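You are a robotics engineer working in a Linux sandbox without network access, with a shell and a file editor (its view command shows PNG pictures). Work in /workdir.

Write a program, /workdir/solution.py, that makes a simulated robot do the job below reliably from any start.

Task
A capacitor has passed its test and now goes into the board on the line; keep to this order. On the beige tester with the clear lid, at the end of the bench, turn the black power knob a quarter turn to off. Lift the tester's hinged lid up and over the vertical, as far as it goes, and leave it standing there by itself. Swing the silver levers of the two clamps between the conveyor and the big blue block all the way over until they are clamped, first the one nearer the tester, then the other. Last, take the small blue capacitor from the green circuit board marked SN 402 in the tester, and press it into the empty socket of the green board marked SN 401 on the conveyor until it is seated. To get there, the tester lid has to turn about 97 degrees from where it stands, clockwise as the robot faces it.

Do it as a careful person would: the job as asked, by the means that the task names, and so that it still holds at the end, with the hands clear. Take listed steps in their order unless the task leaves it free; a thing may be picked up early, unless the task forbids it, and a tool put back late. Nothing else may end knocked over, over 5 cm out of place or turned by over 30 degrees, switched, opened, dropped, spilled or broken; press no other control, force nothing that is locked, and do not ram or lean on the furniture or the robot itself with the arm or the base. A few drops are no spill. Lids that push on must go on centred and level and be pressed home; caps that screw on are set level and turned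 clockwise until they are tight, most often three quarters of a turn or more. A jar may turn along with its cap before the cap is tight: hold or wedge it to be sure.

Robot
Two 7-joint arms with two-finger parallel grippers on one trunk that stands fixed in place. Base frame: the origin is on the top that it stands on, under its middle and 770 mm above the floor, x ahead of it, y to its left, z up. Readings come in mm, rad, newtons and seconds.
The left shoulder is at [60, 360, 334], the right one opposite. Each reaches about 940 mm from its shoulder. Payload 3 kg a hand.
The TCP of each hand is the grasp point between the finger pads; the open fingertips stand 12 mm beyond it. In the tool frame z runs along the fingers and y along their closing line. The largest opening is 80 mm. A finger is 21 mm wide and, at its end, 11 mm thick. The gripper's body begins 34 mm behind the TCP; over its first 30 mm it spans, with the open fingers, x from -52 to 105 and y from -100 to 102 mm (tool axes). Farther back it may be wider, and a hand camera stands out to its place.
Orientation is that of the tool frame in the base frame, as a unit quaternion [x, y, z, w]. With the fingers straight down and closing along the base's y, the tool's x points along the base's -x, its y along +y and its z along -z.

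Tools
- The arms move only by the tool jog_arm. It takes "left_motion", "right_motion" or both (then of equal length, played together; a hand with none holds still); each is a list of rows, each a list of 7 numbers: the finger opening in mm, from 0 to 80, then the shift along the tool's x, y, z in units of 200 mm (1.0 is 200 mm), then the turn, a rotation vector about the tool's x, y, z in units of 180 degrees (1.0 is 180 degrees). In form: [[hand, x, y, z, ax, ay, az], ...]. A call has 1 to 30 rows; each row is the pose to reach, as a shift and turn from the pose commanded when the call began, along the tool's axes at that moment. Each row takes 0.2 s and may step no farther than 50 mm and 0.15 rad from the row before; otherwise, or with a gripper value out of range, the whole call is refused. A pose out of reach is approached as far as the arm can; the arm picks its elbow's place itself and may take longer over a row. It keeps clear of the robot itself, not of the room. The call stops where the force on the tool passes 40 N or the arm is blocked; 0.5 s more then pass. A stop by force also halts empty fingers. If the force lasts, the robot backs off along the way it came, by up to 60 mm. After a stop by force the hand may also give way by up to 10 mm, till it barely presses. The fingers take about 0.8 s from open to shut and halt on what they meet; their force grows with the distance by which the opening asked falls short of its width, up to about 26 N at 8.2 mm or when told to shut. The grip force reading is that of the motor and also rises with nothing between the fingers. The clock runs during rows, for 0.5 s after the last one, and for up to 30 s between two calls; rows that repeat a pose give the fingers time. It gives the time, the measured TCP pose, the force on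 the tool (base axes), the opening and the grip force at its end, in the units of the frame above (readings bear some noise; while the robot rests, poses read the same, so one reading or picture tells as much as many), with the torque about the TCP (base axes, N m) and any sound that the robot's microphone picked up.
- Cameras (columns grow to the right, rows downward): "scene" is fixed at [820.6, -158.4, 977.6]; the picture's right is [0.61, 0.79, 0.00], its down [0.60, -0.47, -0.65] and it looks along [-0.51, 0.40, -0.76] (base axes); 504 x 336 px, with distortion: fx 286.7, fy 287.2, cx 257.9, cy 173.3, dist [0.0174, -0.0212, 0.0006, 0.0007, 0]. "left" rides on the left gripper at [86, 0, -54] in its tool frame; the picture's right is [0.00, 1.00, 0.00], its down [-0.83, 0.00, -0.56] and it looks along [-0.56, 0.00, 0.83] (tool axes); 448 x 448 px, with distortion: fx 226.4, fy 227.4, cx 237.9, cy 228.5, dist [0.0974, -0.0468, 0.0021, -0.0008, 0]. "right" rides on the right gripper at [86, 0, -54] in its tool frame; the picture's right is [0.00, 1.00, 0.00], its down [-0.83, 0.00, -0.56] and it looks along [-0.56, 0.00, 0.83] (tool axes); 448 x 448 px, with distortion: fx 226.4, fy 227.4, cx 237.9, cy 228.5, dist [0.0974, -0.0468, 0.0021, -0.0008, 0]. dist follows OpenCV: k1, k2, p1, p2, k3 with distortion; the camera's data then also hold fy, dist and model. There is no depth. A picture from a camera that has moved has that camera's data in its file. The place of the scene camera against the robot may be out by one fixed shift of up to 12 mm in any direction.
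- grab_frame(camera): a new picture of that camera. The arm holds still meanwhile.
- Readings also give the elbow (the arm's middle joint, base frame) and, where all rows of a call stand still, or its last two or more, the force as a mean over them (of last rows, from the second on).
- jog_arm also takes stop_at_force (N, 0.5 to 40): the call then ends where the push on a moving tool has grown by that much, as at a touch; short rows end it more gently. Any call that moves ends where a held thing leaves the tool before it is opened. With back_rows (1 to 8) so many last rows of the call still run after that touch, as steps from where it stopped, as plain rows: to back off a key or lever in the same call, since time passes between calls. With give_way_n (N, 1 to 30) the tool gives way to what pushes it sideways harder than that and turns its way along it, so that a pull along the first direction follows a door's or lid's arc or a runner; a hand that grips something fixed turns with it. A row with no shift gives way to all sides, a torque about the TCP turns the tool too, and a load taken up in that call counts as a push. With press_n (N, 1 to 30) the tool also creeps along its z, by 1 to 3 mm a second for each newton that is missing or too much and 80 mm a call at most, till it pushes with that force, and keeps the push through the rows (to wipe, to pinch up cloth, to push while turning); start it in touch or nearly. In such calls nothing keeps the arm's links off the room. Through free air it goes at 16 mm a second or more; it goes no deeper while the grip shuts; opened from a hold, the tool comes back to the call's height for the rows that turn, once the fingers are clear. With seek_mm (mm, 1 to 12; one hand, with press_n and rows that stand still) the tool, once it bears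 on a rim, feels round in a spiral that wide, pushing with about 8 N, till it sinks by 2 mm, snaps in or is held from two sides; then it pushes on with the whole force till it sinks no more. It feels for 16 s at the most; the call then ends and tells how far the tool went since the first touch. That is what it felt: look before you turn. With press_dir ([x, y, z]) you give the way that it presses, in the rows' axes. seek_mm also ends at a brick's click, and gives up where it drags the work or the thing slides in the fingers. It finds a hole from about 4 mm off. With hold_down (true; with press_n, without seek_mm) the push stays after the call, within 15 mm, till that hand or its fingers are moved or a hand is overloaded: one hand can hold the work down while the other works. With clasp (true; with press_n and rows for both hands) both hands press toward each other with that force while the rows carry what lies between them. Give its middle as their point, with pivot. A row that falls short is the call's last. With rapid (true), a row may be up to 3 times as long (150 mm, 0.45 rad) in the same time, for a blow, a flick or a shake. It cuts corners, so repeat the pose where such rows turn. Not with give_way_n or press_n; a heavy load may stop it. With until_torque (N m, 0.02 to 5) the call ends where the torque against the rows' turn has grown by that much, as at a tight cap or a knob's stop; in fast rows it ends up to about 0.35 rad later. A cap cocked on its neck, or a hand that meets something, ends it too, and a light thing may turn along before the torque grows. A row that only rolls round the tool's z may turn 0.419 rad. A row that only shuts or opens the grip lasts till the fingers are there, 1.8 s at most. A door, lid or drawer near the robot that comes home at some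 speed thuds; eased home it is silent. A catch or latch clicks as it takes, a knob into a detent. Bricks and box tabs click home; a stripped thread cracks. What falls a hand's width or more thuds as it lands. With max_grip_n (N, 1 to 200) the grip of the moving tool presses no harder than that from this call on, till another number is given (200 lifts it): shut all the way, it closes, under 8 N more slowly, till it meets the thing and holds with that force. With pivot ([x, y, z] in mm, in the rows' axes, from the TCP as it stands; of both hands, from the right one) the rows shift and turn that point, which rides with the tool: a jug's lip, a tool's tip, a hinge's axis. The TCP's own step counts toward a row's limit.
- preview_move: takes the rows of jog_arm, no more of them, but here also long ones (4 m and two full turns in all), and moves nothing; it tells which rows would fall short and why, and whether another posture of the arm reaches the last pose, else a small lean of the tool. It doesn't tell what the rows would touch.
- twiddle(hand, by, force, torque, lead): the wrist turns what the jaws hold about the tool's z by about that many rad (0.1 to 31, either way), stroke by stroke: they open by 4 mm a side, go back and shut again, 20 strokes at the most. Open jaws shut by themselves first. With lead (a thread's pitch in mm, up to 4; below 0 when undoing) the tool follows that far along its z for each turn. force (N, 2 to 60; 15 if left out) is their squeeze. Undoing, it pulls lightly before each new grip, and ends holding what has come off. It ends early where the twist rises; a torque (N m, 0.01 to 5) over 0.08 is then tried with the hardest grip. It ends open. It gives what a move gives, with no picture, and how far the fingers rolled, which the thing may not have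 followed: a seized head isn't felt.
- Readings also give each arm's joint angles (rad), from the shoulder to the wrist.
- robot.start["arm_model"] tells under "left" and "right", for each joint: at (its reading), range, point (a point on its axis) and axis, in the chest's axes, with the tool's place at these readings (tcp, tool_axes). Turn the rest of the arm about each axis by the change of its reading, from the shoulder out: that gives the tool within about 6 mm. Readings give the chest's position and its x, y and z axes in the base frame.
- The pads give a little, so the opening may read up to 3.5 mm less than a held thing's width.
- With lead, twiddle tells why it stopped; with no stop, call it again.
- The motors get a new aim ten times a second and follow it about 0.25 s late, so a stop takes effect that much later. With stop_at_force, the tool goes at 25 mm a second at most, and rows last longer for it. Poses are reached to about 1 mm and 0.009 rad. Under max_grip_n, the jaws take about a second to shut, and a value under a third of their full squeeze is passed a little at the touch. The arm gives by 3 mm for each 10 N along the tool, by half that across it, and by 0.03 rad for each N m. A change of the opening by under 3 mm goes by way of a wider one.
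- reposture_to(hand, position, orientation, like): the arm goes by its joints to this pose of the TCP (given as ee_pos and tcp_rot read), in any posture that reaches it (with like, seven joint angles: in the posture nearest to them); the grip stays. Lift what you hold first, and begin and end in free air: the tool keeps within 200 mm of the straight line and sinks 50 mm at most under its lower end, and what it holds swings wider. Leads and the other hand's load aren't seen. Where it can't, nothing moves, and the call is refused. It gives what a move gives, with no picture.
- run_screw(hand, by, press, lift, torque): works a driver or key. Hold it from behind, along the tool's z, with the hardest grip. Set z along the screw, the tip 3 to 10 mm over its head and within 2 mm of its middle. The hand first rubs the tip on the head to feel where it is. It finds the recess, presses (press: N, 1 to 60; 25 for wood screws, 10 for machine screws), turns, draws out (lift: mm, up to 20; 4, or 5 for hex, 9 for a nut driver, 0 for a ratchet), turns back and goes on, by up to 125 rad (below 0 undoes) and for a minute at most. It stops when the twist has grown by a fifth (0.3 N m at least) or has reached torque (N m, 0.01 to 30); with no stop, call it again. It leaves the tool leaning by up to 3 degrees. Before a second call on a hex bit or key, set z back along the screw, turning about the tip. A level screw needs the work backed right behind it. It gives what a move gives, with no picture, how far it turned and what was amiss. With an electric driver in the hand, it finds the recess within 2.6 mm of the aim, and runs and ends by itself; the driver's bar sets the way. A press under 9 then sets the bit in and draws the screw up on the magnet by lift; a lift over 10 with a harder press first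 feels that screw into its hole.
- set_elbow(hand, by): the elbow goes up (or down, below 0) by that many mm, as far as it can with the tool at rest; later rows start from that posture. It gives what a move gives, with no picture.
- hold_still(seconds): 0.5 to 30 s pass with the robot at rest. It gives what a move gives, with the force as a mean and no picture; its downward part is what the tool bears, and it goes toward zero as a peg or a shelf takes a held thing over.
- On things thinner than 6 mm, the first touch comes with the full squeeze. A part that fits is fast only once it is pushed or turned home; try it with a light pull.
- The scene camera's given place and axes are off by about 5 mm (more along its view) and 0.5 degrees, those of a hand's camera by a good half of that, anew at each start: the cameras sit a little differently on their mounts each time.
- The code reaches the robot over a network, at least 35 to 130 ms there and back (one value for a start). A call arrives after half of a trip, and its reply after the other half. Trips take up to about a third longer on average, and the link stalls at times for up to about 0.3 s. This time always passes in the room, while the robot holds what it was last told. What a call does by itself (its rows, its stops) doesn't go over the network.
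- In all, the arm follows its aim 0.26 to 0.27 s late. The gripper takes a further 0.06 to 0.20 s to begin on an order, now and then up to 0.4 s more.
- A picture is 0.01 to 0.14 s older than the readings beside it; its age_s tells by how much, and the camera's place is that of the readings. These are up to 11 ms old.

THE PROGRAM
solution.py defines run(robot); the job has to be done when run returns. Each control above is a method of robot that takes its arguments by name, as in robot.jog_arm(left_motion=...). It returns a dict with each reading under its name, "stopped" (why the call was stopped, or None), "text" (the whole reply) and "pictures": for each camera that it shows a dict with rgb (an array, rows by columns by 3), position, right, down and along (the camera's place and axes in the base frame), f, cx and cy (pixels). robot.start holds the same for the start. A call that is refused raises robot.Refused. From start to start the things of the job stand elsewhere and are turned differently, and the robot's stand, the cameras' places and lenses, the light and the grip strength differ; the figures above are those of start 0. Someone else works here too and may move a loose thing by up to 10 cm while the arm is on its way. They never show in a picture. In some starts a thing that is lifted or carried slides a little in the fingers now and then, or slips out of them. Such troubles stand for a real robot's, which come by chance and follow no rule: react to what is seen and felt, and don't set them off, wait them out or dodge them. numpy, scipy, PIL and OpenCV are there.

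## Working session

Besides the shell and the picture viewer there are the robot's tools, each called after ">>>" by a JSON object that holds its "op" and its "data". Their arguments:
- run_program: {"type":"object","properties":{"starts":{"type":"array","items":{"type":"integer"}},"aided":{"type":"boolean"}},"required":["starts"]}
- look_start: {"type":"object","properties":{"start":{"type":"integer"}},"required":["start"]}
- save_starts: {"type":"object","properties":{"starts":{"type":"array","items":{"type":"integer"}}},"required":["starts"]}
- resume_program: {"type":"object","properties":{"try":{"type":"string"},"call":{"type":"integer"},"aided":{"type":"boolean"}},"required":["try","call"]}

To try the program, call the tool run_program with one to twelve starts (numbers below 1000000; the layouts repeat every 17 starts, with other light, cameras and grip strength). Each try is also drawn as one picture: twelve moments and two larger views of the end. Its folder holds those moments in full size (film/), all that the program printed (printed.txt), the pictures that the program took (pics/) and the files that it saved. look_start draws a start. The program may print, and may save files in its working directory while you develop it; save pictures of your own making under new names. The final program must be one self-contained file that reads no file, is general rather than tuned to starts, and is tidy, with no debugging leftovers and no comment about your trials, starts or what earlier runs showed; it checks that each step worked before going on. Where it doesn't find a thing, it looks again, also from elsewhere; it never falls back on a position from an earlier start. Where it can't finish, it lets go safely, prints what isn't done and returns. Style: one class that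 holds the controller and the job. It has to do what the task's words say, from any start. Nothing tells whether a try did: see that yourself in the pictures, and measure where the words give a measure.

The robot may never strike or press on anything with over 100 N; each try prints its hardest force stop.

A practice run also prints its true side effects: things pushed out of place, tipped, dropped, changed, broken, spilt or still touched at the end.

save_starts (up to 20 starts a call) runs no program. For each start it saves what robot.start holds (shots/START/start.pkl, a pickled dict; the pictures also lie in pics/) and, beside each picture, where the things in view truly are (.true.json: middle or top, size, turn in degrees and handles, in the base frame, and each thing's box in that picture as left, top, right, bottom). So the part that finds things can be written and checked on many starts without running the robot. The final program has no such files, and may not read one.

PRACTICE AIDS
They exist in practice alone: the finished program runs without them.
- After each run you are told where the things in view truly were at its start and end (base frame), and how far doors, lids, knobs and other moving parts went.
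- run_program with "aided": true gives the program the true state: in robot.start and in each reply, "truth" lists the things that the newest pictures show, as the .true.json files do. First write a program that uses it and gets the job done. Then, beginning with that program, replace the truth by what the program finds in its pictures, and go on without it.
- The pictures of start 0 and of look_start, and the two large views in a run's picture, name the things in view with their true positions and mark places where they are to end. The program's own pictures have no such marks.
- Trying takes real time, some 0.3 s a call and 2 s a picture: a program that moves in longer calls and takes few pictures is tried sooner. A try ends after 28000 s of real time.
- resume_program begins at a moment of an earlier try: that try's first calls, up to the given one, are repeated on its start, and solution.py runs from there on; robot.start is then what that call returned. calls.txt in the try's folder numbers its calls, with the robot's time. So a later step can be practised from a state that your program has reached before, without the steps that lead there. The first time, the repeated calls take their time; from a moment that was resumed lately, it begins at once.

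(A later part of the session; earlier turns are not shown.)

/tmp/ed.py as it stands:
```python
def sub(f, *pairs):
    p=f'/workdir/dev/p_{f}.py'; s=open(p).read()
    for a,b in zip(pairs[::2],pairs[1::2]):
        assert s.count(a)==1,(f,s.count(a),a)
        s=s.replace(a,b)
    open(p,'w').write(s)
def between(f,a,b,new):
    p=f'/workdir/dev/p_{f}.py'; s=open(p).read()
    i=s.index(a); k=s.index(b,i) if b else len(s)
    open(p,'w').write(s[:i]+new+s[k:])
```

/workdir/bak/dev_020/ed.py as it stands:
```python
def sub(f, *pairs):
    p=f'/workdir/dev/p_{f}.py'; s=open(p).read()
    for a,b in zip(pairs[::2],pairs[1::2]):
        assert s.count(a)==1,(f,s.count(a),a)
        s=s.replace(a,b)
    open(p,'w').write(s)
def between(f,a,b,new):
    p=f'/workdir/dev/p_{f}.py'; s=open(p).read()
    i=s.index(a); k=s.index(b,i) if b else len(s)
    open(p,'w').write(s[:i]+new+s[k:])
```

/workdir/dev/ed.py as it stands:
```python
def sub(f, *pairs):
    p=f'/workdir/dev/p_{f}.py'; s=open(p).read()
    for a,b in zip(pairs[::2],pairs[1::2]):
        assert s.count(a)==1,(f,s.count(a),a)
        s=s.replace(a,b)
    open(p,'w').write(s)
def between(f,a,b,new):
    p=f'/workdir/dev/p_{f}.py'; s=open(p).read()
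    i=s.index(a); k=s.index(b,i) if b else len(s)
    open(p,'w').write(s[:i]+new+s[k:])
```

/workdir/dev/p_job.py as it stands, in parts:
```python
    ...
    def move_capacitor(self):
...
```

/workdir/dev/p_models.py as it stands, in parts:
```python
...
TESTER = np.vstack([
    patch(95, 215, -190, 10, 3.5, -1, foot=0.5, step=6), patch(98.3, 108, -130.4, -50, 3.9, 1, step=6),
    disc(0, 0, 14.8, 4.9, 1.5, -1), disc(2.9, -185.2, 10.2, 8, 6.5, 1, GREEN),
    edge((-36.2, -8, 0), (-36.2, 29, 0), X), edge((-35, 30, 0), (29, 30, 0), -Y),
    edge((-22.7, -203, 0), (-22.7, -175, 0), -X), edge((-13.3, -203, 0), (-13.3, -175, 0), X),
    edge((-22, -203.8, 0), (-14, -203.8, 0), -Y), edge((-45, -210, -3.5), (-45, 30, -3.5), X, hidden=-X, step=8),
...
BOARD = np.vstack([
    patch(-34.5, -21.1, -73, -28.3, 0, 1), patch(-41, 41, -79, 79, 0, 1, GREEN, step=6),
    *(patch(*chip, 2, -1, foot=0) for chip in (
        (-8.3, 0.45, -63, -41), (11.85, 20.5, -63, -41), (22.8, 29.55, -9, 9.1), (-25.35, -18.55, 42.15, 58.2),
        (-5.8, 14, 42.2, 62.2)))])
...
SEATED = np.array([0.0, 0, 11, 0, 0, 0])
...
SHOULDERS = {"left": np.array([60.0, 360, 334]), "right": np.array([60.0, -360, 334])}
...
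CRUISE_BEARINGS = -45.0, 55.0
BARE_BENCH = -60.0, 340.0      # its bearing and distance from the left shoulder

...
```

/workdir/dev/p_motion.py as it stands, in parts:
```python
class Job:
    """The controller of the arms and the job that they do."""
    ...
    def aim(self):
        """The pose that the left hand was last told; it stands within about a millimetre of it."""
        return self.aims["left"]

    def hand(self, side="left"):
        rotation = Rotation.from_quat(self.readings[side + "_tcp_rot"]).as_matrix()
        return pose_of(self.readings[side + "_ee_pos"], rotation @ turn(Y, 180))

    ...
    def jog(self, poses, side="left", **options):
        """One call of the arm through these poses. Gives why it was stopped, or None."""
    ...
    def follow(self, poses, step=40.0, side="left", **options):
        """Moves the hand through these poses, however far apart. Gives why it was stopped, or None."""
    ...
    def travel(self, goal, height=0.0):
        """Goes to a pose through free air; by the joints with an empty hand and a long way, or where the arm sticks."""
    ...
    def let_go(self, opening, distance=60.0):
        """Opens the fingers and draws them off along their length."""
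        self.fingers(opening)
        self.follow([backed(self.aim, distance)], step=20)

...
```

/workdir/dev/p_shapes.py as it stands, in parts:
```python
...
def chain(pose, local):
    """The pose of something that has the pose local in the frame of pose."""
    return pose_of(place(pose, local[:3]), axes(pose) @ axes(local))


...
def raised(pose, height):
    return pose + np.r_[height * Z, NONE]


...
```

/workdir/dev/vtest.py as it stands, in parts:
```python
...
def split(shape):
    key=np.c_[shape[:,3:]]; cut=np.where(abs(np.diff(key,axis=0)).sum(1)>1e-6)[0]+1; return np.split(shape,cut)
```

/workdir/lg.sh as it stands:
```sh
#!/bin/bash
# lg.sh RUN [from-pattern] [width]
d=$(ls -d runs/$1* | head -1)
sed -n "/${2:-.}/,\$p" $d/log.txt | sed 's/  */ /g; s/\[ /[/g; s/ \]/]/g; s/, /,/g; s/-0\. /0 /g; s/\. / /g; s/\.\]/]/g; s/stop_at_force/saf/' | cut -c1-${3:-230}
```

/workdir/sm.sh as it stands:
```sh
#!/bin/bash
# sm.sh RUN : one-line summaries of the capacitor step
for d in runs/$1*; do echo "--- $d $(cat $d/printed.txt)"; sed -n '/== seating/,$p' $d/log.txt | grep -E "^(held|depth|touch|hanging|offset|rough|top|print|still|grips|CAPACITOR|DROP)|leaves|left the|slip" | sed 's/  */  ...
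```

>>> {"op": "run_program", "data": {"starts": [39,36,40]}}

```text
start 39: the program ran to its end; ended at 220 s after 117 calls; force stops 0; side effects: none; picture: runs/021_start39/film.png
truly, at the start (base frame, mm): tester power switch middle [45.0, 750.0, 70.0], turned to 90.0 degrees (shut 0.0, open 90.0); tester lid middle [200.0, 660.0, 94.0], turned to -0.0 degrees (shut 0.0, open 100.0); left swing clamp middle [664.0, 101.0, 199.0], turned to 0.0 degrees (shut 0.0, open 58.0); right swing clamp middle [664.0, -27.0, 198.0], turned to 0.0 degrees (shut 0.0, open 58.0); blue capacitor middle [42.0, 660.0, 73.0], turned -90.0 degrees; board SN 401 socket top [574.0, 24.0, 157.0], turned -90.0 degrees; circuit board middle [574.0, 24.0, 159.0], turned -90.0 degrees; board carrier middle [574.0, 24.0, 156.0], turned -90.0 degrees; circuit board middle [42.0, 660.0, 64.0], turned -90.0 degrees; test button middle [48.0, 565.0, 65.0], slid to -0.0 (shut 0.0, open 3.0); board tester plug middle [338.0, 930.0, 95.0], turned -90.0 degrees; board tester cord middle [207.0, 886.0, 10.0]
truly, at the end (base frame, mm): tester power switch middle [45.0, 750.0, 70.0], turned to 0.0 degrees (shut 0.0, open 90.0); tester lid middle [326.0, 660.0, 152.0], turned to 100.0 degrees (shut 0.0, open 100.0); left swing clamp middle [644.0, 87.0, 199.0], turned to 58.0 degrees (shut 0.0, open 58.0); right swing clamp middle [644.0, -41.0, 198.0], turned to 58.0 degrees (shut 0.0, open 58.0); blue capacitor middle [572.0, 24.0, 168.0], turned -90.0 degrees; board SN 401 socket top [573.0, 24.0, 157.0], turned -90.0 degrees; left clamp piston middle [618.0, 92.0, 169.0], slid to 1.6 (shut 0.0, open 4.0); left socket contact middle [573.0, 50.0, 159.0],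 slid to 0.5 (shut 0.0, open 2.0); circuit board middle [573.0, 24.0, 159.0], turned -90.0 degrees; board carrier middle [574.0, 23.0, 156.0], turned -90.0 degrees; right clamp piston middle [618.0, -35.0, 169.0], slid to 1.6 (shut 0.0, open 4.0); board carrier middle [574.0, -476.0, 156.0], turned -90.0 degrees; small pin header middle [675.0, -408.0, 165.0], turned -115.0 degrees; small pin header middle [678.0, -432.0, 165.0], turned -68.0 degrees; small pin header middle [681.0, -456.0, 165.0], turned -71.0 degrees; small pin header middle [675.0, -480.0, 165.0], turned -74.0 degrees
truly, parts that move: tester power switch turns from 0 (shut) to 90 (open) degrees: 90 at the start, -0 to 90 on the way, 0 at the end; tester lid turns from 0 (shut) to 100 (open) degrees: -0 at the start, -0 to 100 on the way, 100 at the end; left swing clamp turns from 0 (shut) to 58 (open) degrees: 0 at the start, 0 to 58 on the way, 58 at the end; right swing clamp turns from 0 (shut) to 58 (open) degrees: 0 at the start, 0 to 58 on the way, 58 at the end; test button slides from 0 (shut) to 3 (open) mm: -0 at the start, -0 to -0 on the way, -0 at the end; lamp switch turns from 0 (shut) to 90 (open) degrees: 0 at the start, 0 to 0 on the way, 0 at the end; main switch turns from 0 (shut) to 90 (open) degrees: 90 at the start, 90 to 90 on the way, 90 at the end; left socket contact slides from 0 (shut) to 2 (open) mm: -0 at the start, -0 to 0.5 on the way, 0.5 at the end
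The job is done.

start 36: the program ran to its end; ended at 216 s after 110 calls; force stops 0; side effects: none; picture: runs/021_start36/film.png
truly, at the start (base frame, mm): tester power switch middle [45.0, 800.0, 70.0], turned to 90.0 degrees (shut 0.0, open 90.0); tester lid middle [200.0, 710.0, 94.0], turned to -0.0 degrees (shut 0.0, open 100.0); left swing clamp middle [664.0, 151.0, 199.0], turned to 0.0 degrees (shut 0.0, open 58.0); right swing clamp middle [664.0, 23.0, 198.0], turned to 0.0 degrees (shut 0.0, open 58.0); blue capacitor middle [42.0, 710.0, 73.0], turned -90.0 degrees; board SN 401 socket top [574.0, 74.0, 157.0], turned -90.0 degrees; circuit board middle [574.0, 74.0, 159.0], turned -90.0 degrees; board carrier middle [574.0, 74.0, 156.0], turned -90.0 degrees; circuit board middle [42.0, 710.0, 64.0], turned -90.0 degrees; test button middle [48.0, 615.0, 65.0], slid to -0.0 (shut 0.0, open 3.0); board tester cord middle [207.0, 936.0, 10.0]; board tester plug middle [338.0, 980.0, 95.0], turned -90.0 degrees
truly, at the end (base frame, mm): tester power switch middle [45.0, 800.0, 70.0], turned to 0.0 degrees (shut 0.0, open 90.0); tester lid middle [326.0, 710.0, 152.0], turned to 100.0 degrees (shut 0.0, open 100.0); left swing clamp middle [644.0, 137.0, 199.0], turned to 58.0 degrees (shut 0.0, open 58.0); right swing clamp middle [644.0, 9.0, 198.0], turned to 58.0 degrees (shut 0.0, open 58.0); blue capacitor middle [573.0, 75.0, 168.0], turned -90.0 degrees; board SN 401 socket top [574.0, 75.0, 157.0], turned -90.0 degrees; left clamp piston middle [618.0, 142.0, 169.0], slid to 1.6 (shut 0.0, open 4.0); circuit board middle [574.0, 75.0, 159.0], turned -90.0 degrees; board carrier middle [574.0, 73.0, 156.0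], turned -90.0 degrees; right clamp piston middle [618.0, 15.0, 169.0], slid to 1.6 (shut 0.0, open 4.0); board carrier middle [574.0, -426.0, 156.0], turned -90.0 degrees; small pin header middle [675.0, -358.0, 165.0], turned -115.0 degrees; small pin header middle [678.0, -382.0, 165.0], turned -68.0 degrees; small pin header middle [675.0, -430.0, 165.0], turned -74.0 degrees; small pin header middle [681.0, -406.0, 165.0], turned -71.0 degrees; lamp switch middle [330.0, -495.0, 65.0], turned to 0.0 degrees (shut 0.0, open 90.0)
truly, parts that move: tester power switch turns from 0 (shut) to 90 (open) degrees: 90 at the start, -0 to 90 on the way, 0 at the end; tester lid turns from 0 (shut) to 100 (open) degrees: -0 at the start, -0 to 100 on the way, 100 at the end; left swing clamp turns from 0 (shut) to 58 (open) degrees: 0 at the start, 0 to 58 on the way, 58 at the end; right swing clamp turns from 0 (shut) to 58 (open) degrees: 0 at the start, 0 to 58 on the way, 58 at the end; test button slides from 0 (shut) to 3 (open) mm: -0 at the start, -0 to -0 on the way, -0 at the end; lamp switch turns from 0 (shut) to 90 (open) degrees: 0 at the start, 0 to 0 on the way, 0 at the end; main switch turns from 0 (shut) to 90 (open) degrees: 90 at the start, 90 to 90 on the way, 90 at the end; left socket contact slides from 0 (shut) to 2 (open) mm: -0 at the start, -0 to 0.5 on the way, 0.5 at the end
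The job is done.

start 40: the program ran to its end; ended at 239 s after 128 calls; force stops 0; side effects: none; picture: runs/021_start40/film.png
truly, at the start (base frame, mm): tester power switch middle [-5.0, 800.0, 70.0], turned to 90.0 degrees (shut 0.0, open 90.0); tester lid middle [150.0, 710.0, 94.0], turned to -0.0 degrees (shut 0.0, open 100.0); left swing clamp middle [614.0, 151.0, 199.0], turned to 0.0 degrees (shut 0.0, open 58.0); right swing clamp middle [614.0, 23.0, 198.0], turned to 0.0 degrees (shut 0.0, open 58.0); blue capacitor middle [-15.0, 710.0, 73.0], turned -90.0 degrees; board SN 401 socket top [524.0, 74.0, 157.0], turned -90.0 degrees; circuit board middle [524.0, 74.0, 159.0], turned -90.0 degrees; board carrier middle [524.0, 74.0, 156.0], turned -90.0 degrees; circuit board middle [-15.0, 710.0, 64.0], turned -90.0 degrees; test button middle [-2.0, 615.0, 65.0], slid to -0.0 (shut 0.0, open 3.0); board tester plug middle [288.0, 980.0, 95.0], turned -90.0 degrees
truly, at the end (base frame, mm): tester power switch middle [-5.0, 800.0, 70.0], turned to -0.0 degrees (shut 0.0, open 90.0); tester lid middle [276.0, 710.0, 152.0], turned to 100.0 degrees (shut 0.0, open 100.0); left swing clamp middle [594.0, 137.0, 199.0], turned to 58.0 degrees (shut 0.0, open 58.0); right swing clamp middle [594.0, 9.0, 198.0], turned to 58.0 degrees (shut 0.0, open 58.0); blue capacitor middle [524.0, 72.0, 168.0], turned -90.0 degrees; board SN 401 socket top [524.0, 72.0, 157.0], turned -90.0 degrees; left clamp piston middle [568.0, 142.0, 169.0], slid to 1.6 (shut 0.0, open 4.0); circuit board middle [524.0, 72.0, 159.0], turned -90.0 degrees; right clamp piston middle [568.0, 15.0, 169.0], slid to 1.6 (shut 0.0, open 4.0); board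 carrier middle [524.0, 73.0, 156.0], turned -90.0 degrees; board carrier middle [524.0, -426.0, 156.0], turned -90.0 degrees; small pin header middle [625.0, -358.0, 165.0], turned -115.0 degrees; small pin header middle [628.0, -382.0, 165.0], turned -68.0 degrees; small pin header middle [631.0, -406.0, 165.0], turned -71.0 degrees; small pin header middle [625.0, -430.0, 165.0], turned -74.0 degrees; small pin header middle [654.0, -362.0, 165.0], turned -77.0 degrees
truly, parts that move: tester power switch turns from 0 (shut) to 90 (open) degrees: 90 at the start, -0 to 90 on the way, -0 at the end; tester lid turns from 0 (shut) to 100 (open) degrees: -0 at the start, -0 to 100 on the way, 100 at the end; left swing clamp turns from 0 (shut) to 58 (open) degrees: 0 at the start, 0 to 58 on the way, 58 at the end; right swing clamp turns from 0 (shut) to 58 (open) degrees: 0 at the start, 0 to 58 on the way, 58 at the end; test button slides from 0 (shut) to 3 (open) mm: -0 at the start, -0 to -0 on the way, -0 at the end; lamp switch turns from 0 (shut) to 90 (open) degrees: 0 at the start, 0 to 0 on the way, 0 at the end; main switch turns from 0 (shut) to 90 (open) degrees: 90 at the start, 90 to 90 on the way, 90 at the end; left clamp piston slides from 0 (shut) to 4 (open) mm: -0 at the start, -0 to 1.6 on the way, 1.6 at the end
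The job is done.
```

```bash
cd /workdir && for s in 39 36 40; do grep -E "REPOS|blocked|TEXT" runs/021_start$s/log.txt | sed 's/  */ /g' | sed -E 's/ F \[.*REPOS/ REPOS/' | cut -c1-200; echo; done; ./sm.sh 021
```

```text
 t=86.8 l 1 [295.6 173.8 319.4 -0.1 0. 0. ] e [ 0.3 -0. -0.6 0.1 0. 0. ] REPOSTURE J [ 0.64 -0.81 0.02 2.81 0.02 1.14 0.65] E [-76. 462. 611.] 
 t=89.7 l 1 [576.9 -48.9 385. -0.1 0.1 0.1] e [-0.1 0.2 -0.5 0.1 0.1 0.1] REPOSTURE J [ 0.71 0.33 -0.05 1.49 0.01 1.32 0.66] E [199. 248. 607.] 
 t=169.5 l 1 [ 85.4 658.9 319.8 25. 0.1 0.2] e [-0.1 -0. -0.2 -0.1 0.1 0.2] REPOSTURE J [-1.43 -0.81 -0.05 2.81 -0.04 1.14 -1.01] E [ 29. 192. 611.] 
 t=170.7 l 1 [ 91.1 720.6 319.4 25. 0.1 0.1] e [ 0.4 0.1 -0.6 -0.1 0.1 0.1] REPOSTURE J [-1.5 -0.57 0.02 2.66 0.01 1.05 -1.06] E [ 54. 259. 644.] 

 t=77.0 l 1 [341.8 257.3 320. -0. -0.2 0.2] e [-0.1 -0.1 0. -0. -0.2 0.2] REPOSTURE J [ 0.31 -0.81 0.04 2.81 0.02 1.14 0.33] E [-104. 412. 611.] 
 t=78.5 l 1 [389.2 240.3 449.8 0.1 -0.2 0.1] e [ 0.3 0. -0.2 0.1 -0.2 0.1] REPOSTURE J [ 0.32 -0.67 0.03 2.39 0.01 1.42 0.34] E [-65. 398. 634.] 
 t=88.5 l 1 [306.6 188.6 319.8 0.2 0.1 0.2] e [-0. -0.6 -0.2 0.1 0.1 0.2] REPOSTURE J [ 0.57 -0.8 0.03 2.81 0.02 1.14 0.59] E [-88. 450. 613.] 
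 t=91.2 l 1 [580. 0.1 382. 0.2 0.2 -0.1] e [ 0.4 -0.1 -0.1 0.1 0.2 -0.1] REPOSTURE J [ 0.65 0.23 -0.05 1.64 0.02 1.28 0.6 ] E [184. 272. 622.] 
 t=166.2 l 1 [ 82.1 659.4 320.3 25.2 -0.1 -0. ] e [ 0. 0.2 0.3 -0. -0.1 -0. ] REPOSTURE J [-1.45 -0.81 -0.05 2.81 -0.04 1.14 -1.03] E [ 36. 189. 614.] 
 t=167.7 l 1 [ 90.5 770.7 319.9 25.1 0. -0.1] e [ 0.2 -0.1 -0.1 -0.1 0. -0.1] REPOSTURE J [-1.43 -0.4 -0.06 2.52 -0.03 1.02 -1.03] E [ 46. 312. 657.] 

 t=77.8 l 1 [341.3 257.3 320. -0.2 0.1 -0. ] e [-0.6 -0.1 0. -0.2 0.1 -0. ] REPOSTURE J [ 0.33 -0.81 0.02 2.81 0.02 1.14 0.33] E [-102. 413. 613.] 
 t=79.3 l 1 [389.1 240.5 449.3 -0.1 0.1 -0.1] e [ 0.2 0.2 -0.7 -0.1 0.1 -0.1] REPOSTURE J [ 0.32 -0.66 0.02 2.39 0.02 1.42 0.33] E [-62. 400. 631.] 
 t=188.7 l 1 [ 46.3 659.3 319.7 25.2 -0.1 -0.2] e [ 0.1 -0.4 -0.3 0.1 -0.1 -0.2] REPOSTURE J [-1.56 -0.81 -0.05 2.81 -0.04 1.14 -1.14] E [ 56. 189. 613.] 
 t=190.1 l 1 [ 40.8 770.6 320. 25.3 0.1 -0.2] e [-0.3 0.2 0. 0.2 0.1 -0.2] REPOSTURE J [-1.54 -0.4 -0.07 2.52 -0.03 1.03 -1.15] E [ 55. 315. 655.] 

--- runs/021_start36 The job is done.
CAPACITOR 0.93 [50.05 710.16 72.8 2.92 0. -1.76] [47.87 710.;still there 1.0;print 0.31;held 0.86 [1.84 0.02 -10.12 0.33 -0.86 -0.36];held 1.0 [1.9 0.03 -10.56 0.09 -0.42 -0.5 ];depth 0.02;top -0.41;CAPACITOR 0.95 [572.73 75.32 167.62 -0.61 0. -1.61] [570.64 ;offset [-0.62 1.46 -0.39 -0.58 -0.09 -1.54];
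--- runs/021_start39 The job is done.
CAPACITOR 0.95 [56.57 659.71 72.4 5.76 0. -1.51] [54.32 659.;still there 1.0;print 0.33;held 0.87 [0.3 -0.59 -11.76 -0.17 -0.82 -0.54];held 1.0 [0.47 -1.02 -12.04 0.21 -0.51 -0.36];depth 0.22;top -0.03;CAPACITOR 1.0 [572.01 22.74 167.09 0.39 0. 0.3 ] [570.46 22.;offset [-1.28 0.55 -0.54 0.15 -0.05 0.2 ];
--- runs/021_start40 The job is done.
CAPACITOR 0.97 [-4.87 709.73 73.32 3.92 0. -0.97] [-6.35 710;still there 1.0;print 0.37;held 0.87 [1.48 -0.69 -10.82 -0.19 0.14 0.11];held 1.0 [1.38 -0.77 -10.51 0.15 0.2 0.21];depth 0.19;top 0.09;CAPACITOR 0.96 [524.01 70.98 167.43 0.66 0. 1.39] [522.67 71;offset [-0.42 -2.08 -0.18 0.63 -0.09 1.41];
```

```bash
cd /workdir && ./lg.sh 015_start21 "== seating" 200 | head -40; cat runs/021_start36/calls.txt | sed -n 78,96p | cut -c1-160; grep -E "^(TESTER|BOARD)" runs/021_start{36,39,40}/log.txt
```

```text
== seating the capacitor
 t=158.8 l 24 [301.9 613 329.5 -15.5 0.1 -0.2] e [-0.5 0.5 -0.5 0 0.1 -0.2] F [0.2,-0.3,-1.4] T [0.01,-0.01,0.02] g 79.6 0.0 
 t=162.8 l 15 [43.3 649 174.5 -24.8 -0.2 0.2] e [2.3 0.3 -1.9 0.1 -0.2 0.2] F [0.6,-0.2,-0.3] T [-0.02,-0.03,0.01] g 79.6 0.1 
shot 18
 t=165.2 l 8 [38.4 740.9 182.2 3.7 0 0.2] e [0.3 0.4 0.8 -0.2 0 0.2] F [0.6,1.0,-0.2] T [-0.02,-0.01,0.01] g 79.6 0.1 
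shot 19
CAPACITOR 0.87 [0.2 710.79 73.14 3.69 0 -0.38] [-1.54 710.62 84.61 3.13 0 0]
offset [-524.02 636.29 -96.2 3.75 -0.07 -0.44]
 t=168.0 l 7 [1 711.1 119 3.7 0 0.2] e [0.8 0.3 0.4 0 0 0.2] F [-0.7,-0.2,-1.0] T [0.02,0.04,0.01] g 70.4 0.1 
shot 20
still there 1.0
print 0.35
 t=169.8 l 5 [0.9 711.5 118.5 3.7 0 -0.3] e [0.7 0.7 -0.1 0 0 -0.3] F [0.1,-0.8,0.4] T [-0.01,0.0,0.03] g 70.4 0.1 
 t=171.5 l 4 [1.3 710.7 101.4 3.7 0 -0.3] e [1.1 -0.1 -0.2 0 0 -0.3] F [-0.6,0.2,-0.2] T [0.03,-0.01,-0.01] g 70.4 0.0 {'saf': 8} 
 t=173.1 l 4 [0.9 710.8 83.9 3.7 0 -0.3] e [0.7 0 0.3 0 0 -0.3] F [-0.2,-1.3,0.0] T [-0.04,0.04,-0.04] g 70.4 0.0 {'saf': 8} 
 t=174.9 l 1 [0.8 710.6 83.7 3.7 0 -0] e [0.4 -0.2 0 0 0 0.1] F [0.5,0.6,0.1] T [-0.01,-0.01,0.02] g 48.8 37.1 
 t=176.5 l 5 [0.2 711.8 95.6 3.7 0 -0] e [-0.2 1 -0.1 0 0 0.1] F [0.2,-0.5,-1.0] T [0.02,-0.02,-0.01] g 48.8 36.6 
 t=180.4 l 24 [303.4 611 329.7 2.2 0.5 0] e [-105.7 225.7 -0.3 1.2 0.4 -0] F [0.3,-1.3,-0.2] T [0.0,-0.01,-0.02] g 0.1 25.1 stopped in row 17 (left hand): the held thing left the tool; the commanded p
 t=181.8 l 1 [302.6 611.5 330.2 2.3 0.5 0.1] e [-0.8 0.5 0.5 0.1 0 0.1] F [0.1,-0.6,0.6] T [-0.01,0.0,0.0] g 65.9 0.0 
 t=183.3 l 4 [302.5 611.6 359.4 2.3 0.5 0.1] e [-1.1 0.6 -0.3 0.1 0 0.1] F [-0.1,0.2,0.1] T [0.0,0.02,0.02] g 65.9 0.2 
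 t=185.1 l 6 [270.4 610.8 412 0.3 -0.1 0.2] e [-1.4 -0.2 2.8 0.3 -0.1 0.2] F [0.0,0.3,-0.2] T [-0.03,0.01,0.01] g 80.0 0.0 
shot 21
 t=188.3 l 12 [232.8 575.5 317.8 44.2 0 0.1] e [-0.2 -0.4 -0.8 -0.1 0 0.1] F [-0.2,0.6,-0.1] T [-0.03,-0.01,0.02] g 80.0 0.1 
shot 22
 t=190.7 l 8 [116.3 662.7 328.8 73.3 0.2 -0] e [-1.9 0.3 0 -0.1 0.2 -0] F [0.0,-0.1,-0.6] T [-0.01,0.0,0.0] g 80.0 0.0 
shot 23
rough [168.58 649.5 60 69.25 0 0] [169.77 646.81 81.47 70.26 0 0]
 t=193.3 l 11 [233.9 642.2 239.6 44.9 0.2 -0.4] e [1 1.1 55.8 -0.3 0.2 -0.4] F [-1.2,-1.4,4.0] T [-0.17,-0.07,-0.06] g 80.0 0.0 stopped in row 9 (left hand): the force on the tool passed its limit at 
 t=194.2 l 1 [233.9 642.2 239.6 44.9 0.2 -0.4] e [0 0 0 0 0 0] F [-0.5,-2.3,4.5] T [-0.15,-0.07,-0.04] g 80.0 0.0 
 t=196.0 l 6 [233 642.8 298.4 45 0.1 -0.2] e [-0.7 0.2 -1.2 0.1 -0.1 0.2] F [-0.1,0.0,0.6] T [0.0,-0.01,-0.03] g 80.0 0.0 
78 166.2 s reposture_to
79 167.7 s reposture_to
80 169.9 s jog_arm
81 169.9 s grab_frame
82 172.2 s jog_arm
83 172.3 s grab_frame
84 174.8 s jog_arm
85 174.8 s grab_frame
86 176.6 s jog_arm
87 178.2 s jog_arm
88 179.8 s jog_arm
89 181.5 s jog_arm
90 183.1 s jog_arm
91 188.4 s jog_arm
92 192.2 s jog_arm
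93 192.3 s grab_frame
94 194.2 s jog_arm
95 194.2 s grab_frame
96 195.7 s jog_arm
runs/021_start36/log.txt:TESTER [ 44.23 799.25  61.71   0.19   0.     0.  ] [ 4.1   1.12 -3.64 -0.2   0.02 -0.01] 0.92
runs/021_start36/log.txt:BOARD [573.34  73.43 157.01  -0.04   0.09  -0.07] [ 4.5  -0.38 -3.11 -0.01  0.11 -0.22] 0.92
runs/021_start39/log.txt:TESTER [ 44.74 749.13  59.69   0.03   0.     0.  ] [ 0.26  0.63 -3.    0.04  0.2  -0.17] 0.92
runs/021_start39/log.txt:BOARD [573.44  22.69 156.63   0.09   0.05   0.1 ] [ 0.05  1.06 -3.32  0.01  0.17 -0.16] 0.93
runs/021_start40/log.txt:TESTER [ -4.91 798.99  60.68   0.12   0.     0.  ] [ 1.26  1.1  -2.78 -0.02 -0.49  0.24] 0.87
runs/021_start40/log.txt:BOARD [524.21  73.01 156.61  -0.05   0.09  -0.02] [ 1.81  0.37 -2.6   0.08 -0.37  0.1 ] 0.93
```

```bash
cd /workdir && cat > dev/x_drop.py <<'E'

DROPS = __DROPS__
STATE = __STATE__

def run(robot):
    robot.start["pictures"] = {}
    job = Job.__new__(Job)
    job.robot, job.readings = robot, dict(robot.start)
    job.aims = {side: job.hand(side) for side in SHOULDERS}
    job.opening, job.clicked, job.views, job.obstacles = 80.0, False, {}, []
    job.tester, job.board, job.mount = (np.array(v, float) for v in STATE)
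    drops = list(DROPS)
    real = Job.insert
    def insert(self):
        if not drops:
            return real(self)
        goal = raised(chain(self.board, SEATED), 50)
        where = np.array(drops.pop(0), float)
        self.note("DROP", where)
        pose = np.r_[where, self.aim[3:]]
        self.travel(pose, 300 if where[2] >= 300 else 0)
        way = (goal[:2] - where[:2]) / np.linalg.norm(goal[:2] - where[:2])
        self.opening = 56.0
        self.jog([pose + np.r_[way * d, 0, 0, 0, 0] for d in (5, 15, 30, 50)])
        self.opening = 0.0
        self.follow([np.r_[self.aim[:2] + way * 60, max(self.aim[2], 260), self.aim[3:]]])
        return False
    Job.insert = insert
    try:
        for _ in range(len(DROPS) + 1):
            try:
                job.move_capacitor()
                print("seated; drops left", len(drops))
                break
            except RuntimeError as e:
                print("STOP", e, "drops left", len(drops))
                if "isn't seated" not in str(e): break
    finally:
        job.let_go(80)
E
cat > drop.sh <<'E'
#!/bin/bash
# drop.sh RUNDIR "DROPS"
python3 - "$1" "$2" <<'P'
import sys,re,os
log=open(f'/workdir/runs/{sys.argv[1]}/log.txt').read()
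def nums(s): return [float(x) for x in s.split()]
t=re.findall(r'^TESTER \[(.*?)\]',log,re.M)[-1]; b,m=re.findall(r'^BOARD \[(.*?)\] \[(.*?)\]',log,re.M)[-1]
s=open('/workdir/dev/x_drop.py').read().replace('__DROPS__',sys.argv[2]).replace('__STATE__',str([nums(t),nums(b),nums(m)]))
open('/workdir/dev/x_tmp.py','w').write(s)
os.system('cd /workdir && python3 build.py dev/x_tmp.py')
P
E
chmod +x drop.sh; cat build.py; ./drop.sh 021_start36 "[(280,440,300),(290,280,300),(120,640,300),(574,74,260)]"
```

```text
import sys,re
parts=['shapes','models','motion','vision','find','job']
s=''.join(open(f'/workdir/dev/p_{p}.py').read() for p in parts)
if 'final' in sys.argv:
    s=''.join(l for l in s.splitlines(True) if not l.rstrip().endswith('#D'))
else:
    s+=open('/workdir/dev/p_debug.py').read()
    for a in sys.argv[1:]: s+='\n'+open(a).read()
open('/workdir/solution.py','w').write(s)
compile(s,'solution.py','exec'); print(len(s.splitlines()),'lines')
1015 lines
```

>>> {"op": "resume_program", "data": {"try": "021_start36", "call": 77}}

```text
start 36: the program ran to its end; ended at 2026 s after 1163 calls; force stops 0; side effects: cap was dropped, not set down; picture: runs/022_start36/film.png
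truly, at the start (base frame, mm): tester power switch middle [45.0, 800.0, 70.0], turned to 90.0 degrees (shut 0.0, open 90.0); tester lid middle [200.0, 710.0, 94.0], turned to -0.0 degrees (shut 0.0, open 100.0); left swing clamp middle [664.0, 151.0, 199.0], turned to 0.0 degrees (shut 0.0, open 58.0); right swing clamp middle [664.0, 23.0, 198.0], turned to 0.0 degrees (shut 0.0, open 58.0); blue capacitor middle [42.0, 710.0, 73.0], turned -90.0 degrees; board SN 401 socket top [574.0, 74.0, 157.0], turned -90.0 degrees; circuit board middle [574.0, 74.0, 159.0], turned -90.0 degrees; board carrier middle [574.0, 74.0, 156.0], turned -90.0 degrees; circuit board middle [42.0, 710.0, 64.0], turned -90.0 degrees; test button middle [48.0, 615.0, 65.0], slid to -0.0 (shut 0.0, open 3.0); board tester cord middle [207.0, 936.0, 10.0]; board tester plug middle [338.0, 980.0, 95.0], turned -90.0 degrees
truly, at the end (base frame, mm): tester power switch middle [45.0, 800.0, 70.0], turned to 0.0 degrees (shut 0.0, open 90.0); tester lid middle [326.0, 710.0, 152.0], turned to 99.9 degrees (shut 0.0, open 100.0); left swing clamp middle [644.0, 137.0, 199.0], turned to 58.0 degrees (shut 0.0, open 58.0); right swing clamp middle [644.0, 9.0, 198.0], turned to 58.0 degrees (shut 0.0, open 58.0); blue capacitor middle [229.0, 66.0, 10.0], turned -150.0 degrees; board SN 401 socket top [574.0, 73.0, 157.0], turned -90.0 degrees; board carrier middle [574.0, 73.0, 156.0], turned -90.0 degrees; circuit board middle [574.0, 73.0, 159.0], turned -90.0 degrees; board carrier middle [574.0, -426.0, 156.0], turned -90.0 degrees; small pin header middle [675.0, -358.0, 165.0], turned -115.0 degrees; small pin header middle [678.0, -382.0, 165.0], turned -68.0 degrees; small pin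 header middle [675.0, -430.0, 165.0], turned -74.0 degrees; small pin header middle [681.0, -406.0, 165.0], turned -71.0 degrees; lamp switch middle [330.0, -495.0, 65.0], turned to 0.0 degrees (shut 0.0, open 90.0); small pin header middle [704.0, -362.0, 165.0], turned -77.0 degrees; small pin header middle [701.0, -410.0, 165.0], turned -83.0 degrees
truly, parts that move: tester power switch turns from 0 (shut) to 90 (open) degrees: 90 at the start, -0 to 90 on the way, 0 at the end; tester lid turns from 0 (shut) to 100 (open) degrees: -0 at the start, -0 to 99.9 on the way, 99.9 at the end; left swing clamp turns from 0 (shut) to 58 (open) degrees: 0 at the start, 0 to 58 on the way, 58 at the end; right swing clamp turns from 0 (shut) to 58 (open) degrees: 0 at the start, 0 to 58 on the way, 58 at the end; test button slides from 0 (shut) to 3 (open) mm: -0 at the start, -0 to -0 on the way, -0 at the end; lamp switch turns from 0 (shut) to 90 (open) degrees: 0 at the start, 0 to 0 on the way, 0 at the end; main switch turns from 0 (shut) to 90 (open) degrees: 90 at the start, 90 to 90 on the way, 90 at the end; left socket contact slides from 0 (shut) to 2 (open) mm: -0 at the start, -0 to -0 on the way, -0 at the end
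STOP the capacitor isn't seated drops left 1
STOP the capacitor isn't seated drops left 1
STOP the capacitor isn't seated drops left 1
STOP the capacitor isn't seated drops left 1
STOP the capacitor isn't seated drops left 1
```

```bash
cd /workdir && grep -E "^(held|depth|touch|hanging|offset|rough|top|print|still|grips|CAPACITOR|DROP|farther|higher)|blocked|passed|REPOS" runs/022_start36/log.txt | sed 's/  */ /g' | grep -v -E "^(offset|farther)" | cut -c1-110 | head -90
```

```text
 t=168.3 l 1 [ 81.6 659. 319.5 25.3 -0.1 -0.1] e [-0.5 -0.2 -0.5 0.1 -0.1 -0.1] F [-0.8, -0.7, 0.1] T [0.01, 0
 t=169.8 l 1 [ 90.2 770.8 319.6 25.3 0.1 -0.2] e [-0.1 0. -0.4 0.1 0.1 -0.2] F [-0.8, 0.3, -0.2] T [0.02, 0.02
CAPACITOR 0.94 [ 50.09 710.09 73.02 2.97 0. -1.49] [ 47.8 710.2 84.54 3.21 0. 0. ]
still there 1.0
print 0.32
DROP [280. 440. 300.]
rough [278.14 424.99 60. 1.57 0. 0. ] [281.1 431.19 18.75 0.96 0. 0. ]
 t=212.5 l 1 [359.2 382.7 320.1 1.1 -0.1 -0.2] e [ 0.1 -0.4 0.1 0.2 -0.1 -0.2] F [0.4, 0.7, 0.3] T [-0.03, 0.0
 t=214.0 l 1 [265.1 375.9 320.4 1.1 -0.2 0.1] e [-0.5 0.1 0.4 0.2 -0.2 0.1] F [-1.0, 0.1, 0.1] T [0.0, -0.01, 
CAPACITOR 0.94 [283.03 431.76 11.95 4.6 0. 8.67] [280.57 431.22 20.13 0.24 0. 0. ]
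grips 10 [285.74 431.97 25.09 4.6 15. 0. ] 15
CAPACITOR 1.0 [228.7 67.57 10.37 -62.66 0. 0.2 ] [227.91 69.37 19.49 -62.87 0. 0. ]
still there 1.0
print 0.36
DROP [290. 280. 300.]
rough [290.78 270.95 60. -63.35 0. 0. ] [293.22 277.43 19.46 -63.59 0. 0. ]
CAPACITOR 1.0 [293.87 275.68 9.24 -63.84 0. -0.84] [293.2 277.01 16.44 -64.02 0. 0. ]
grips 14 [295.07 273.24 22.39 -63.84 15. 0. ] 15
CAPACITOR 0.82 [232.32 71.83 11.36 -57.13 0. 1.38] [231.19 73.65 21.2 -57.38 0. 0. ]
still there 1.0
print 0.37
DROP [120. 640. 300.]
rough [ 46.27 661.77 60. -82.5 0. 0. ] [ 47. 656.68 79.07 -82.29 0. 0. ]
CAPACITOR 0.86 [ 46.47 657.48 72.25 -82.74 0. 1.85] [ 46.87 655.41 80.5 -81.86 0. 0. ]
still there 1.0
print 0.01
print 0.34
grips 20 [ 46.47 657.48 85.75 97.26 0. 0. ] 0
CAPACITOR 0.86 [229.2 65.03 8.21 -60.07 0. 0.33] [227.93 67.16 16.82 -60.69 0. 0. ]
still there 1.0
print 0.02
print 0.27
grips 35 [229.2 65.03 21.71 -60.07 0. 0. ] 0
CAPACITOR 0.84 [229.85 64.21 7.96 -60.15 0. -0.63] [228.37 67.11 17.59 -60.66 0. 0. ]
still there 1.0
print 0.02
print 0.27
grips 35 [229.85 64.21 21.46 -60.15 0. 0. ] 0
CAPACITOR 0.85 [229.56 66.24 8.23 -59.36 0. 1.45] [228.11 68.96 17.84 -60.4 0. 0. ]
still there 1.0
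print 0.02
print 0.27
grips 35 [229.56 66.24 21.73 -59.36 0. 0. ] 0
CAPACITOR 0.79 [230.09 66.19 10. -59.24 0. 2.31] [228.55 67.87 17.86 -60.46 0. 0. ]
still there 1.0
print 0.02
print 0.26
grips 35 [230.09 66.19 23.5 -59.24 0. 0. ] 0
CAPACITOR 0.84 [230.39 64.13 8.11 -60.7 0. -1.12] [229.11 66.66 17.24 -59.88 0. 0. ]
still there 1.0
print 0.02
print 0.27
grips 35 [230.39 64.13 21.61 -60.7 0. 0. ] 0
CAPACITOR 0.85 [229.87 65.36 8.09 -60.19 0. -1.18] [228.75 67.6 16.76 -59.85 0. 0. ]
still there 1.0
print 0.02
print 0.28
grips 35 [229.87 65.36 21.59 -60.19 0. 0. ] 0
CAPACITOR 0.86 [228.56 65.64 8.49 -58.86 0. 0.64] [227.38 67.87 17.13 -59.31 0. 0. ]
still there 1.0
print 0.01
print 0.26
grips 35 [228.56 65.64 21.99 -58.86 0. 0. ] 0
CAPACITOR 0.86 [229.57 64.31 7.83 -59.55 0. 0.93] [228.15 66.79 16.68 -60.56 0. 0. ]
still there 1.0
print 0.02
print 0.27
grips 35 [229.57 64.31 21.33 -59.55 0. 0. ] 0
CAPACITOR 0.84 [229.27 65.19 7.61 -60.94 0. -1.07] [227.89 67.89 16.86 -60.58 0. 0. ]
 t=567.4 l 1 [ 81.9 659.3 320.2 25. -0.1 -0.1] e [-0.2 0.1 0.2 -0.2 -0.1 -0.1] F [-0.7, -0.7, 0.0] T [-0.02, -
 t=568.9 l 1 [ 90. 770.7 319.9 25. -0.1 -0.2] e [-0.3 -0.1 -0.1 -0.2 -0.1 -0.2] F [0.9, 0.6, 0.2] T [0.02, -0.
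 t=583.6 l 1 [308.8 191.4 319.8 -36.8 -0. 0.3] e [ 0.3 -0.5 -0.2 -0. -0. 0.3] F [0.1, -0.3, -0.6] T [0.01, -0.
 t=584.9 l 1 [259.4 225.4 320. -37. -0.2 0.1] e [ 0. 0.3 0. -0.2 -0.2 0.1] F [0.3, -0.6, 0.2] T [-0.01, -0.01,
rough [205.04 143.74 60. -61.79 0. 0. ] [228.02 67.74 16.5 -62.14 0. 0. ]
CAPACITOR 0.84 [229.35 65.02 7.47 -60.8 0. -1.01] [228.12 67.5 16.05 -60.16 0. 0. ]
still there 1.0
print 0.02
print 0.27
grips 35 [229.35 65.02 20.97 -60.8 0. 0. ] 0
CAPACITOR 0.86 [229.38 65.78 7.42 -60.21 0. 0.23] [228.1 68.39 16.67 -60.57 0. 0. ]
still there 1.0
print 0.02
print 0.25
grips 35 [229.38 65.78 20.92 -60.21 0. 0. ] 0
CAPACITOR 0.87 [228.68 65.42 8.13 -59.96 0. 0.03] [227.74 67.28 16.29 -59.88 0. 0. ]
still there 1.0
print 0.02
print 0.27
grips 35 [228.68 65.42 21.63 -59.96 0. 0. ] 0
CAPACITOR 0.86 [229.71 66.35 7.85 -60.64 0. -1.78] [228.5 68.94 16.99 -60.37 0. 0. ]
```

```bash
cd /workdir && cat > /tmp/e.py <<'E'
exec(open('/workdir/dev/ed.py').read())
sub('models','BARE_BENCH = -60.0, 340.0 ','BARE_BENCH = -60.0, 370.0 ')
s=open('/workdir/dev/x_drop.py').read()
s=s.replace('''        for _ in range(len(DROPS) + 1):
            try:''','''        for _ in range(len(DROPS) + 1):
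            before = len(drops)
            try:''').replace('''if "isn't seated" not in str(e): break''','''if "isn't seated" not in str(e) or before - len(drops) < 3: break''')
open('/workdir/dev/x_drop.py','w').write(s)
E
python3 /tmp/e.py; ./drop.sh 021_start36 "[(120,640,300),(574,74,260)]"; cat > dr.sh <<'E'
#!/bin/bash
grep -E "^(held|depth|touch|hanging|rough|top|print|still|grips|CAPACITOR|DROP|higher)|blocked|passed|keeps" runs/$1*/log.txt | sed 's/  */ /g; s/\[ /[/g; s/ \]/]/g' | sed -E 's/^(CAPACITOR[^]]*\]).*/\1/; s/^ t=([0-9.]+) . [0-9]+ (\[[^]]*\]).*(stopped.{60}).*/T\1 \2 \3/' | cut -c1-130 | tr '\n' ';' | sed 's/DROP/\nDROP/g; s/CAPACITOR/\n C/g; s/still there/st/g; s/print/pr/g'; echo
E
chmod +x dr.sh
```

```text
1016 lines
```

>>> {"op": "resume_program", "data": {"try": "021_start36", "call": 77}}

```text
start 36: the program ran to its end; ended at 253 s after 58 calls; force stops 0; side effects: cap was not pressed home; picture: runs/023_start36/film.png
truly, at the start (base frame, mm): tester power switch middle [45.0, 800.0, 70.0], turned to 90.0 degrees (shut 0.0, open 90.0); tester lid middle [200.0, 710.0, 94.0], turned to -0.0 degrees (shut 0.0, open 100.0); left swing clamp middle [664.0, 151.0, 199.0], turned to 0.0 degrees (shut 0.0, open 58.0); right swing clamp middle [664.0, 23.0, 198.0], turned to 0.0 degrees (shut 0.0, open 58.0); blue capacitor middle [42.0, 710.0, 73.0], turned -90.0 degrees; board SN 401 socket top [574.0, 74.0, 157.0], turned -90.0 degrees; circuit board middle [574.0, 74.0, 159.0], turned -90.0 degrees; board carrier middle [574.0, 74.0, 156.0], turned -90.0 degrees; circuit board middle [42.0, 710.0, 64.0], turned -90.0 degrees; test button middle [48.0, 615.0, 65.0], slid to -0.0 (shut 0.0, open 3.0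); board tester cord middle [207.0, 936.0, 10.0]; board tester plug middle [338.0, 980.0, 95.0], turned -90.0 degrees
truly, at the end (base frame, mm): tester power switch middle [45.0, 800.0, 70.0], turned to 0.0 degrees (shut 0.0, open 90.0); tester lid middle [326.0, 710.0, 152.0], turned to 99.9 degrees (shut 0.0, open 100.0); left swing clamp middle [644.0, 137.0, 199.0], turned to 58.0 degrees (shut 0.0, open 58.0); right swing clamp middle [644.0, 9.0, 198.0], turned to 58.0 degrees (shut 0.0, open 58.0); blue capacitor middle [575.0, 73.0, 170.0], turned -90.0 degrees; board SN 401 socket top [574.0, 73.0, 157.0], turned -90.0 degrees; left clamp piston middle [618.0, 142.0, 169.0], slid to 1.6 (shut 0.0, open 4.0); circuit board middle [574.0, 73.0, 159.0], turned -90.0 degrees; right clamp piston middle [618.0, 15.0, 169.0], slid to 1.6 (shut 0.0, open 4.0); board carrier middle [574.0, 73.0, 156.0], turned -90.0 degrees; board carrier middle [574.0, -426.0, 156.0], turned -90.0 degrees; small pin header middle [675.0, -358.0, 165.0], turned -115.0 degrees; small pin header middle [678.0, -382.0, 165.0], turned -68.0 degrees; small pin header middle [675.0, -430.0, 165.0], turned -74.0 degrees; small pin header middle [681.0, -406.0, 165.0], turned -71.0 degrees; lamp switch middle [330.0, -495.0, 65.0], turned to 0.0 degrees (shut 0.0, open 90.0)
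truly, parts that move: tester power switch turns from 0 (shut) to 90 (open) degrees: 90 at the start, -0 to 90 on the way, 0 at the end; tester lid turns from 0 (shut) to 100 (open) degrees: -0 at the start, -0 to 99.9 on the way, 99.9 at the end; left swing clamp turns from 0 (shut) to 58 (open) degrees: 0 at the start, 0 to 58 on the way, 58 at the end; right swing clamp turns from 0 (shut) to 58 (open) degrees: 0 at the start, 0 to 58 on the way, 58 at the end; test button slides from 0 (shut) to 3 (open) mm: -0 at the start, -0 to -0 on the way, -0 at the end; left clamp piston slides from 0 (shut) to 4 (open) mm: 1.6 at the start, 1.6 to 1.6 on the way, 1.6 at the end; left socket contact slides from 0 (shut) to 2 (open) mm: -0 at the start, -0 to -0 on the way, -0 at the end; lamp switch turns from 0 (shut) to 90 (open) degrees: 0 at the start, 0 to 0 on the way, 0 at the end
seated; drops left 0
```

```bash
cd /workdir && ./dr.sh 023; ./lg.sh 023 "DROP .574" 170 | head -30; ls runs/023_start36/*.pkl | tail -3
```

```text
 C 0.83 [49.91 709.95 73.91 2.5 0. -2.74];st 1.0;pr 0.32;
DROP [120. 640. 300.];rough [121.77 643.39 60. 3.37 0. 0.] [118.35 639.74 78.58 2.8 0. 0.];
 C 0.87 [120.17 639.92 70.18 2.68 0. -1.72];st 1.0;pr 0.29;
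DROP [574. 74. 260.];rough [654.14 99.84 60. -0.3 0. 0.] [573.57 72.94 175.26 -0.02 0. 0.];
 C 0.93 [574.67 72.88 168.73 -0.92 0. 2.34];
DROP [574 74 260]
 t=222.6 l 24 [294.8 411.8 301 2.6 -0.1 0.1] e [-8.7 187.3 1 0 -0.1 0.1] F [0.1,-0.5,-0.2] T [-0.04,-0.01,0.01] g 48.8 42.8 J [-1.28 -1.6 0.84 2.89 0.86 1.76 -1.04] E [30
 t=223.4 l 16 [294.8 412.2 301.1 2.6 -0.1 0.1] e [-279.2 338.2 41.1 0 -0.1 0.1] F [0.1,0.4,-0.1] T [0.02,-0.02,0.0] g 48.8 42.8 J [-1.28 -1.6 0.84 2.89 0.86 1.76 -1.04] E
 t=225.0 l 5 [351.7 427.7 317.9 2.6 0.2 0] e [-1.2 2.6 -2.1 0 0.2 0] F [-0.4,0.2,0.1] T [-0.01,0.02,0.0] g 48.8 43.3 J [-1.38 -1.38 0.9 2.72 0.88 1.65 -1.01] E [68 52 446
 t=228.8 l 1 [322 214.6 319.8 2.5 0.2 -0.2] e [-0.2 0.5 -0.2 -0.1 0.2 -0.2] F [1.0,0.1,-1.0] T [-0.01,-0.01,-0.01] g 48.8 43.2 REPOSTURE J [0.49 -0.81 0.01 2.81 0.02 1.14
 t=231.1 l 1 [574.2 74.4 319.7 2.5 0 -0.2] e [0.2 0.4 -0.3 -0.1 0 -0.3] F [-0.2,0.5,-0.6] T [-0.06,0.0,-0.02] g 48.8 43.0 REPOSTURE J [0.49 0.13 0.01 1.94 0 1.07 0.55] E 
 t=232.8 l 6 [573.4 75.1 261.6 3 -0.2 0.2] e [-0.6 1.1 1.6 0.3 -0.2 0.2] F [-0.1,0.5,-0.1] T [0.01,-0.01,-0.01] g 48.8 43.0 J [0.49 0.19 0.02 2.01 -0.01 0.94 0.56] E [184
 t=234.2 l 4 [536.1 39.7 259.4 3 -0.2 0.3] e [-0.1 -1.6 -0.6 0.3 -0.2 0.3] F [-0.5,-0.2,0.3] T [-0.01,0.04,-0.03] g 55.9 0.1 J [0.54 0.16 0.05 2.07 -0.02 0.92 0.66] E [16
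 t=235.6 l 4 [489.2 2.2 259.8 2.6 0.2 0.3] e [-1.6 0.7 -0.2 -0.1 0.3 0.2] F [-0.1,-0.1,0.0] T [0.02,0.03,0.0] g 0.0 31.2 J [0.6 0.12 0.1 2.12 -0.02 0.92 0.75] E [156 288 
 t=237.0 l 1 [489.3 2.2 259.7 2.6 0.2 0.3] e [-0.9 0.5 -0.2 -0.1 0.2 0.1] F [-0.8,-0.1,-0.1] T [0.01,-0.03,0.01] g 65.5 0.0 J [0.6 0.12 0.1 2.12 -0.02 0.92 0.75] E [152 2
 t=238.4 l 4 [490.9 1.8 289.7 2.6 0.2 0.3] e [0.6 0.2 -0.2 -0.1 0.2 0.1] F [0.2,0.8,0.6] T [-0.01,-0.02,-0.01] g 65.5 0.1 J [0.59 0.08 0.1 2.08 -0.01 0.99 0.75] E [144 29
 t=240.4 l 7 [456.7 0.9 408.7 0.1 -0.1 0.2] e [-0.9 -1.4 -0.5 0.1 -0.1 0.2] F [0.0,-0.7,0.8] T [0.02,0.0,-0.03] g 79.5 0.1 J [0.6 -0.08 0.13 1.97 0.01 1.26 0.73] E [101 3
shot 9
 t=243.1 l 10 [608.5 13.6 319.3 -25.5 -0.2 -0.3] e [0.8 -0.1 0.7 -0.2 -0.2 -0.3] F [-0.2,0.4,0.2] T [0.0,-0.03,0.0] g 79.5 0.0 J [0.56 0.31 0 1.68 0.01 1.14 0.12] E [206 
shot 10
 t=245.4 l 8 [589 133.7 330.5 -0.2 -0.1 0] e [-1.9 0.5 1.7 0.1 -0.1 0] F [-0.1,0.2,0.6] T [0.01,0.03,0.02] g 79.5 0.0 J [0.49 0.08 -0.09 1.97 0.01 1.09 0.39] E [156 314 6
shot 11
rough [654.14 99.84 60 -0.3 0 0] [573.57 72.94 175.26 -0.02 0 0]
 t=248.0 l 9 [591.3 11.6 276.3 -24.7 0.2 0.1] e [1.8 0 -1.3 0.3 0.2 0.1] F [0.3,0.1,0.2] T [-0.01,0.0,-0.01] g 79.5 0.0 J [0.56 0.31 0.02 1.79 -0.01 1.04 0.15] E [207 265
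shot 12
 t=250.3 l 8 [612.9 97.5 281.9 -0.3 0.1 0.1] e [0.8 -0.7 -0.7 -0.3 0.1 0.1] F [-0.4,-0.1,-0.5] T [0.02,0.02,-0.01] g 79.5 0.0 J [0.5 0.24 -0.07 1.89 0.02 1.02 0.43] E [19
shot 13
CAPACITOR 0.93 [574.67 72.88 168.73 -0.92 0 2.34] [572.21 72.48 178.71 -0.38 0 0]
offset [1.31 -0.57 0.72 -0.88 -0.09 2.41]
 t=251.4 l 1 [612.9 97.5 281.8 -0.3 0.1 0.1] e [0.5 -0.4 -0.6 -0.2 0.1 0.1] F [0.6,0.7,-0.6] T [0.0,0.0,-0.01] g 79.5 0.1 J [0.5 0.24 -0.07 1.89 0.02 1.02 0.43] E [198 29
 t=253.2 l 6 [612.5 98.1 342.5 -0.3 0.1 0.1] e [0 0.2 0.1 -0.2 0.1 0.1] F [-0.9,0.3,0.3] T [-0.02,0.0,-0.02] g 79.5 0.1 J [0.5 0.18 -0.06 1.8 0.01 1.16 0.43] E [184 296 6
runs/023_start36/shot11.pkl
runs/023_start36/shot12.pkl
runs/023_start36/shot13.pkl
```

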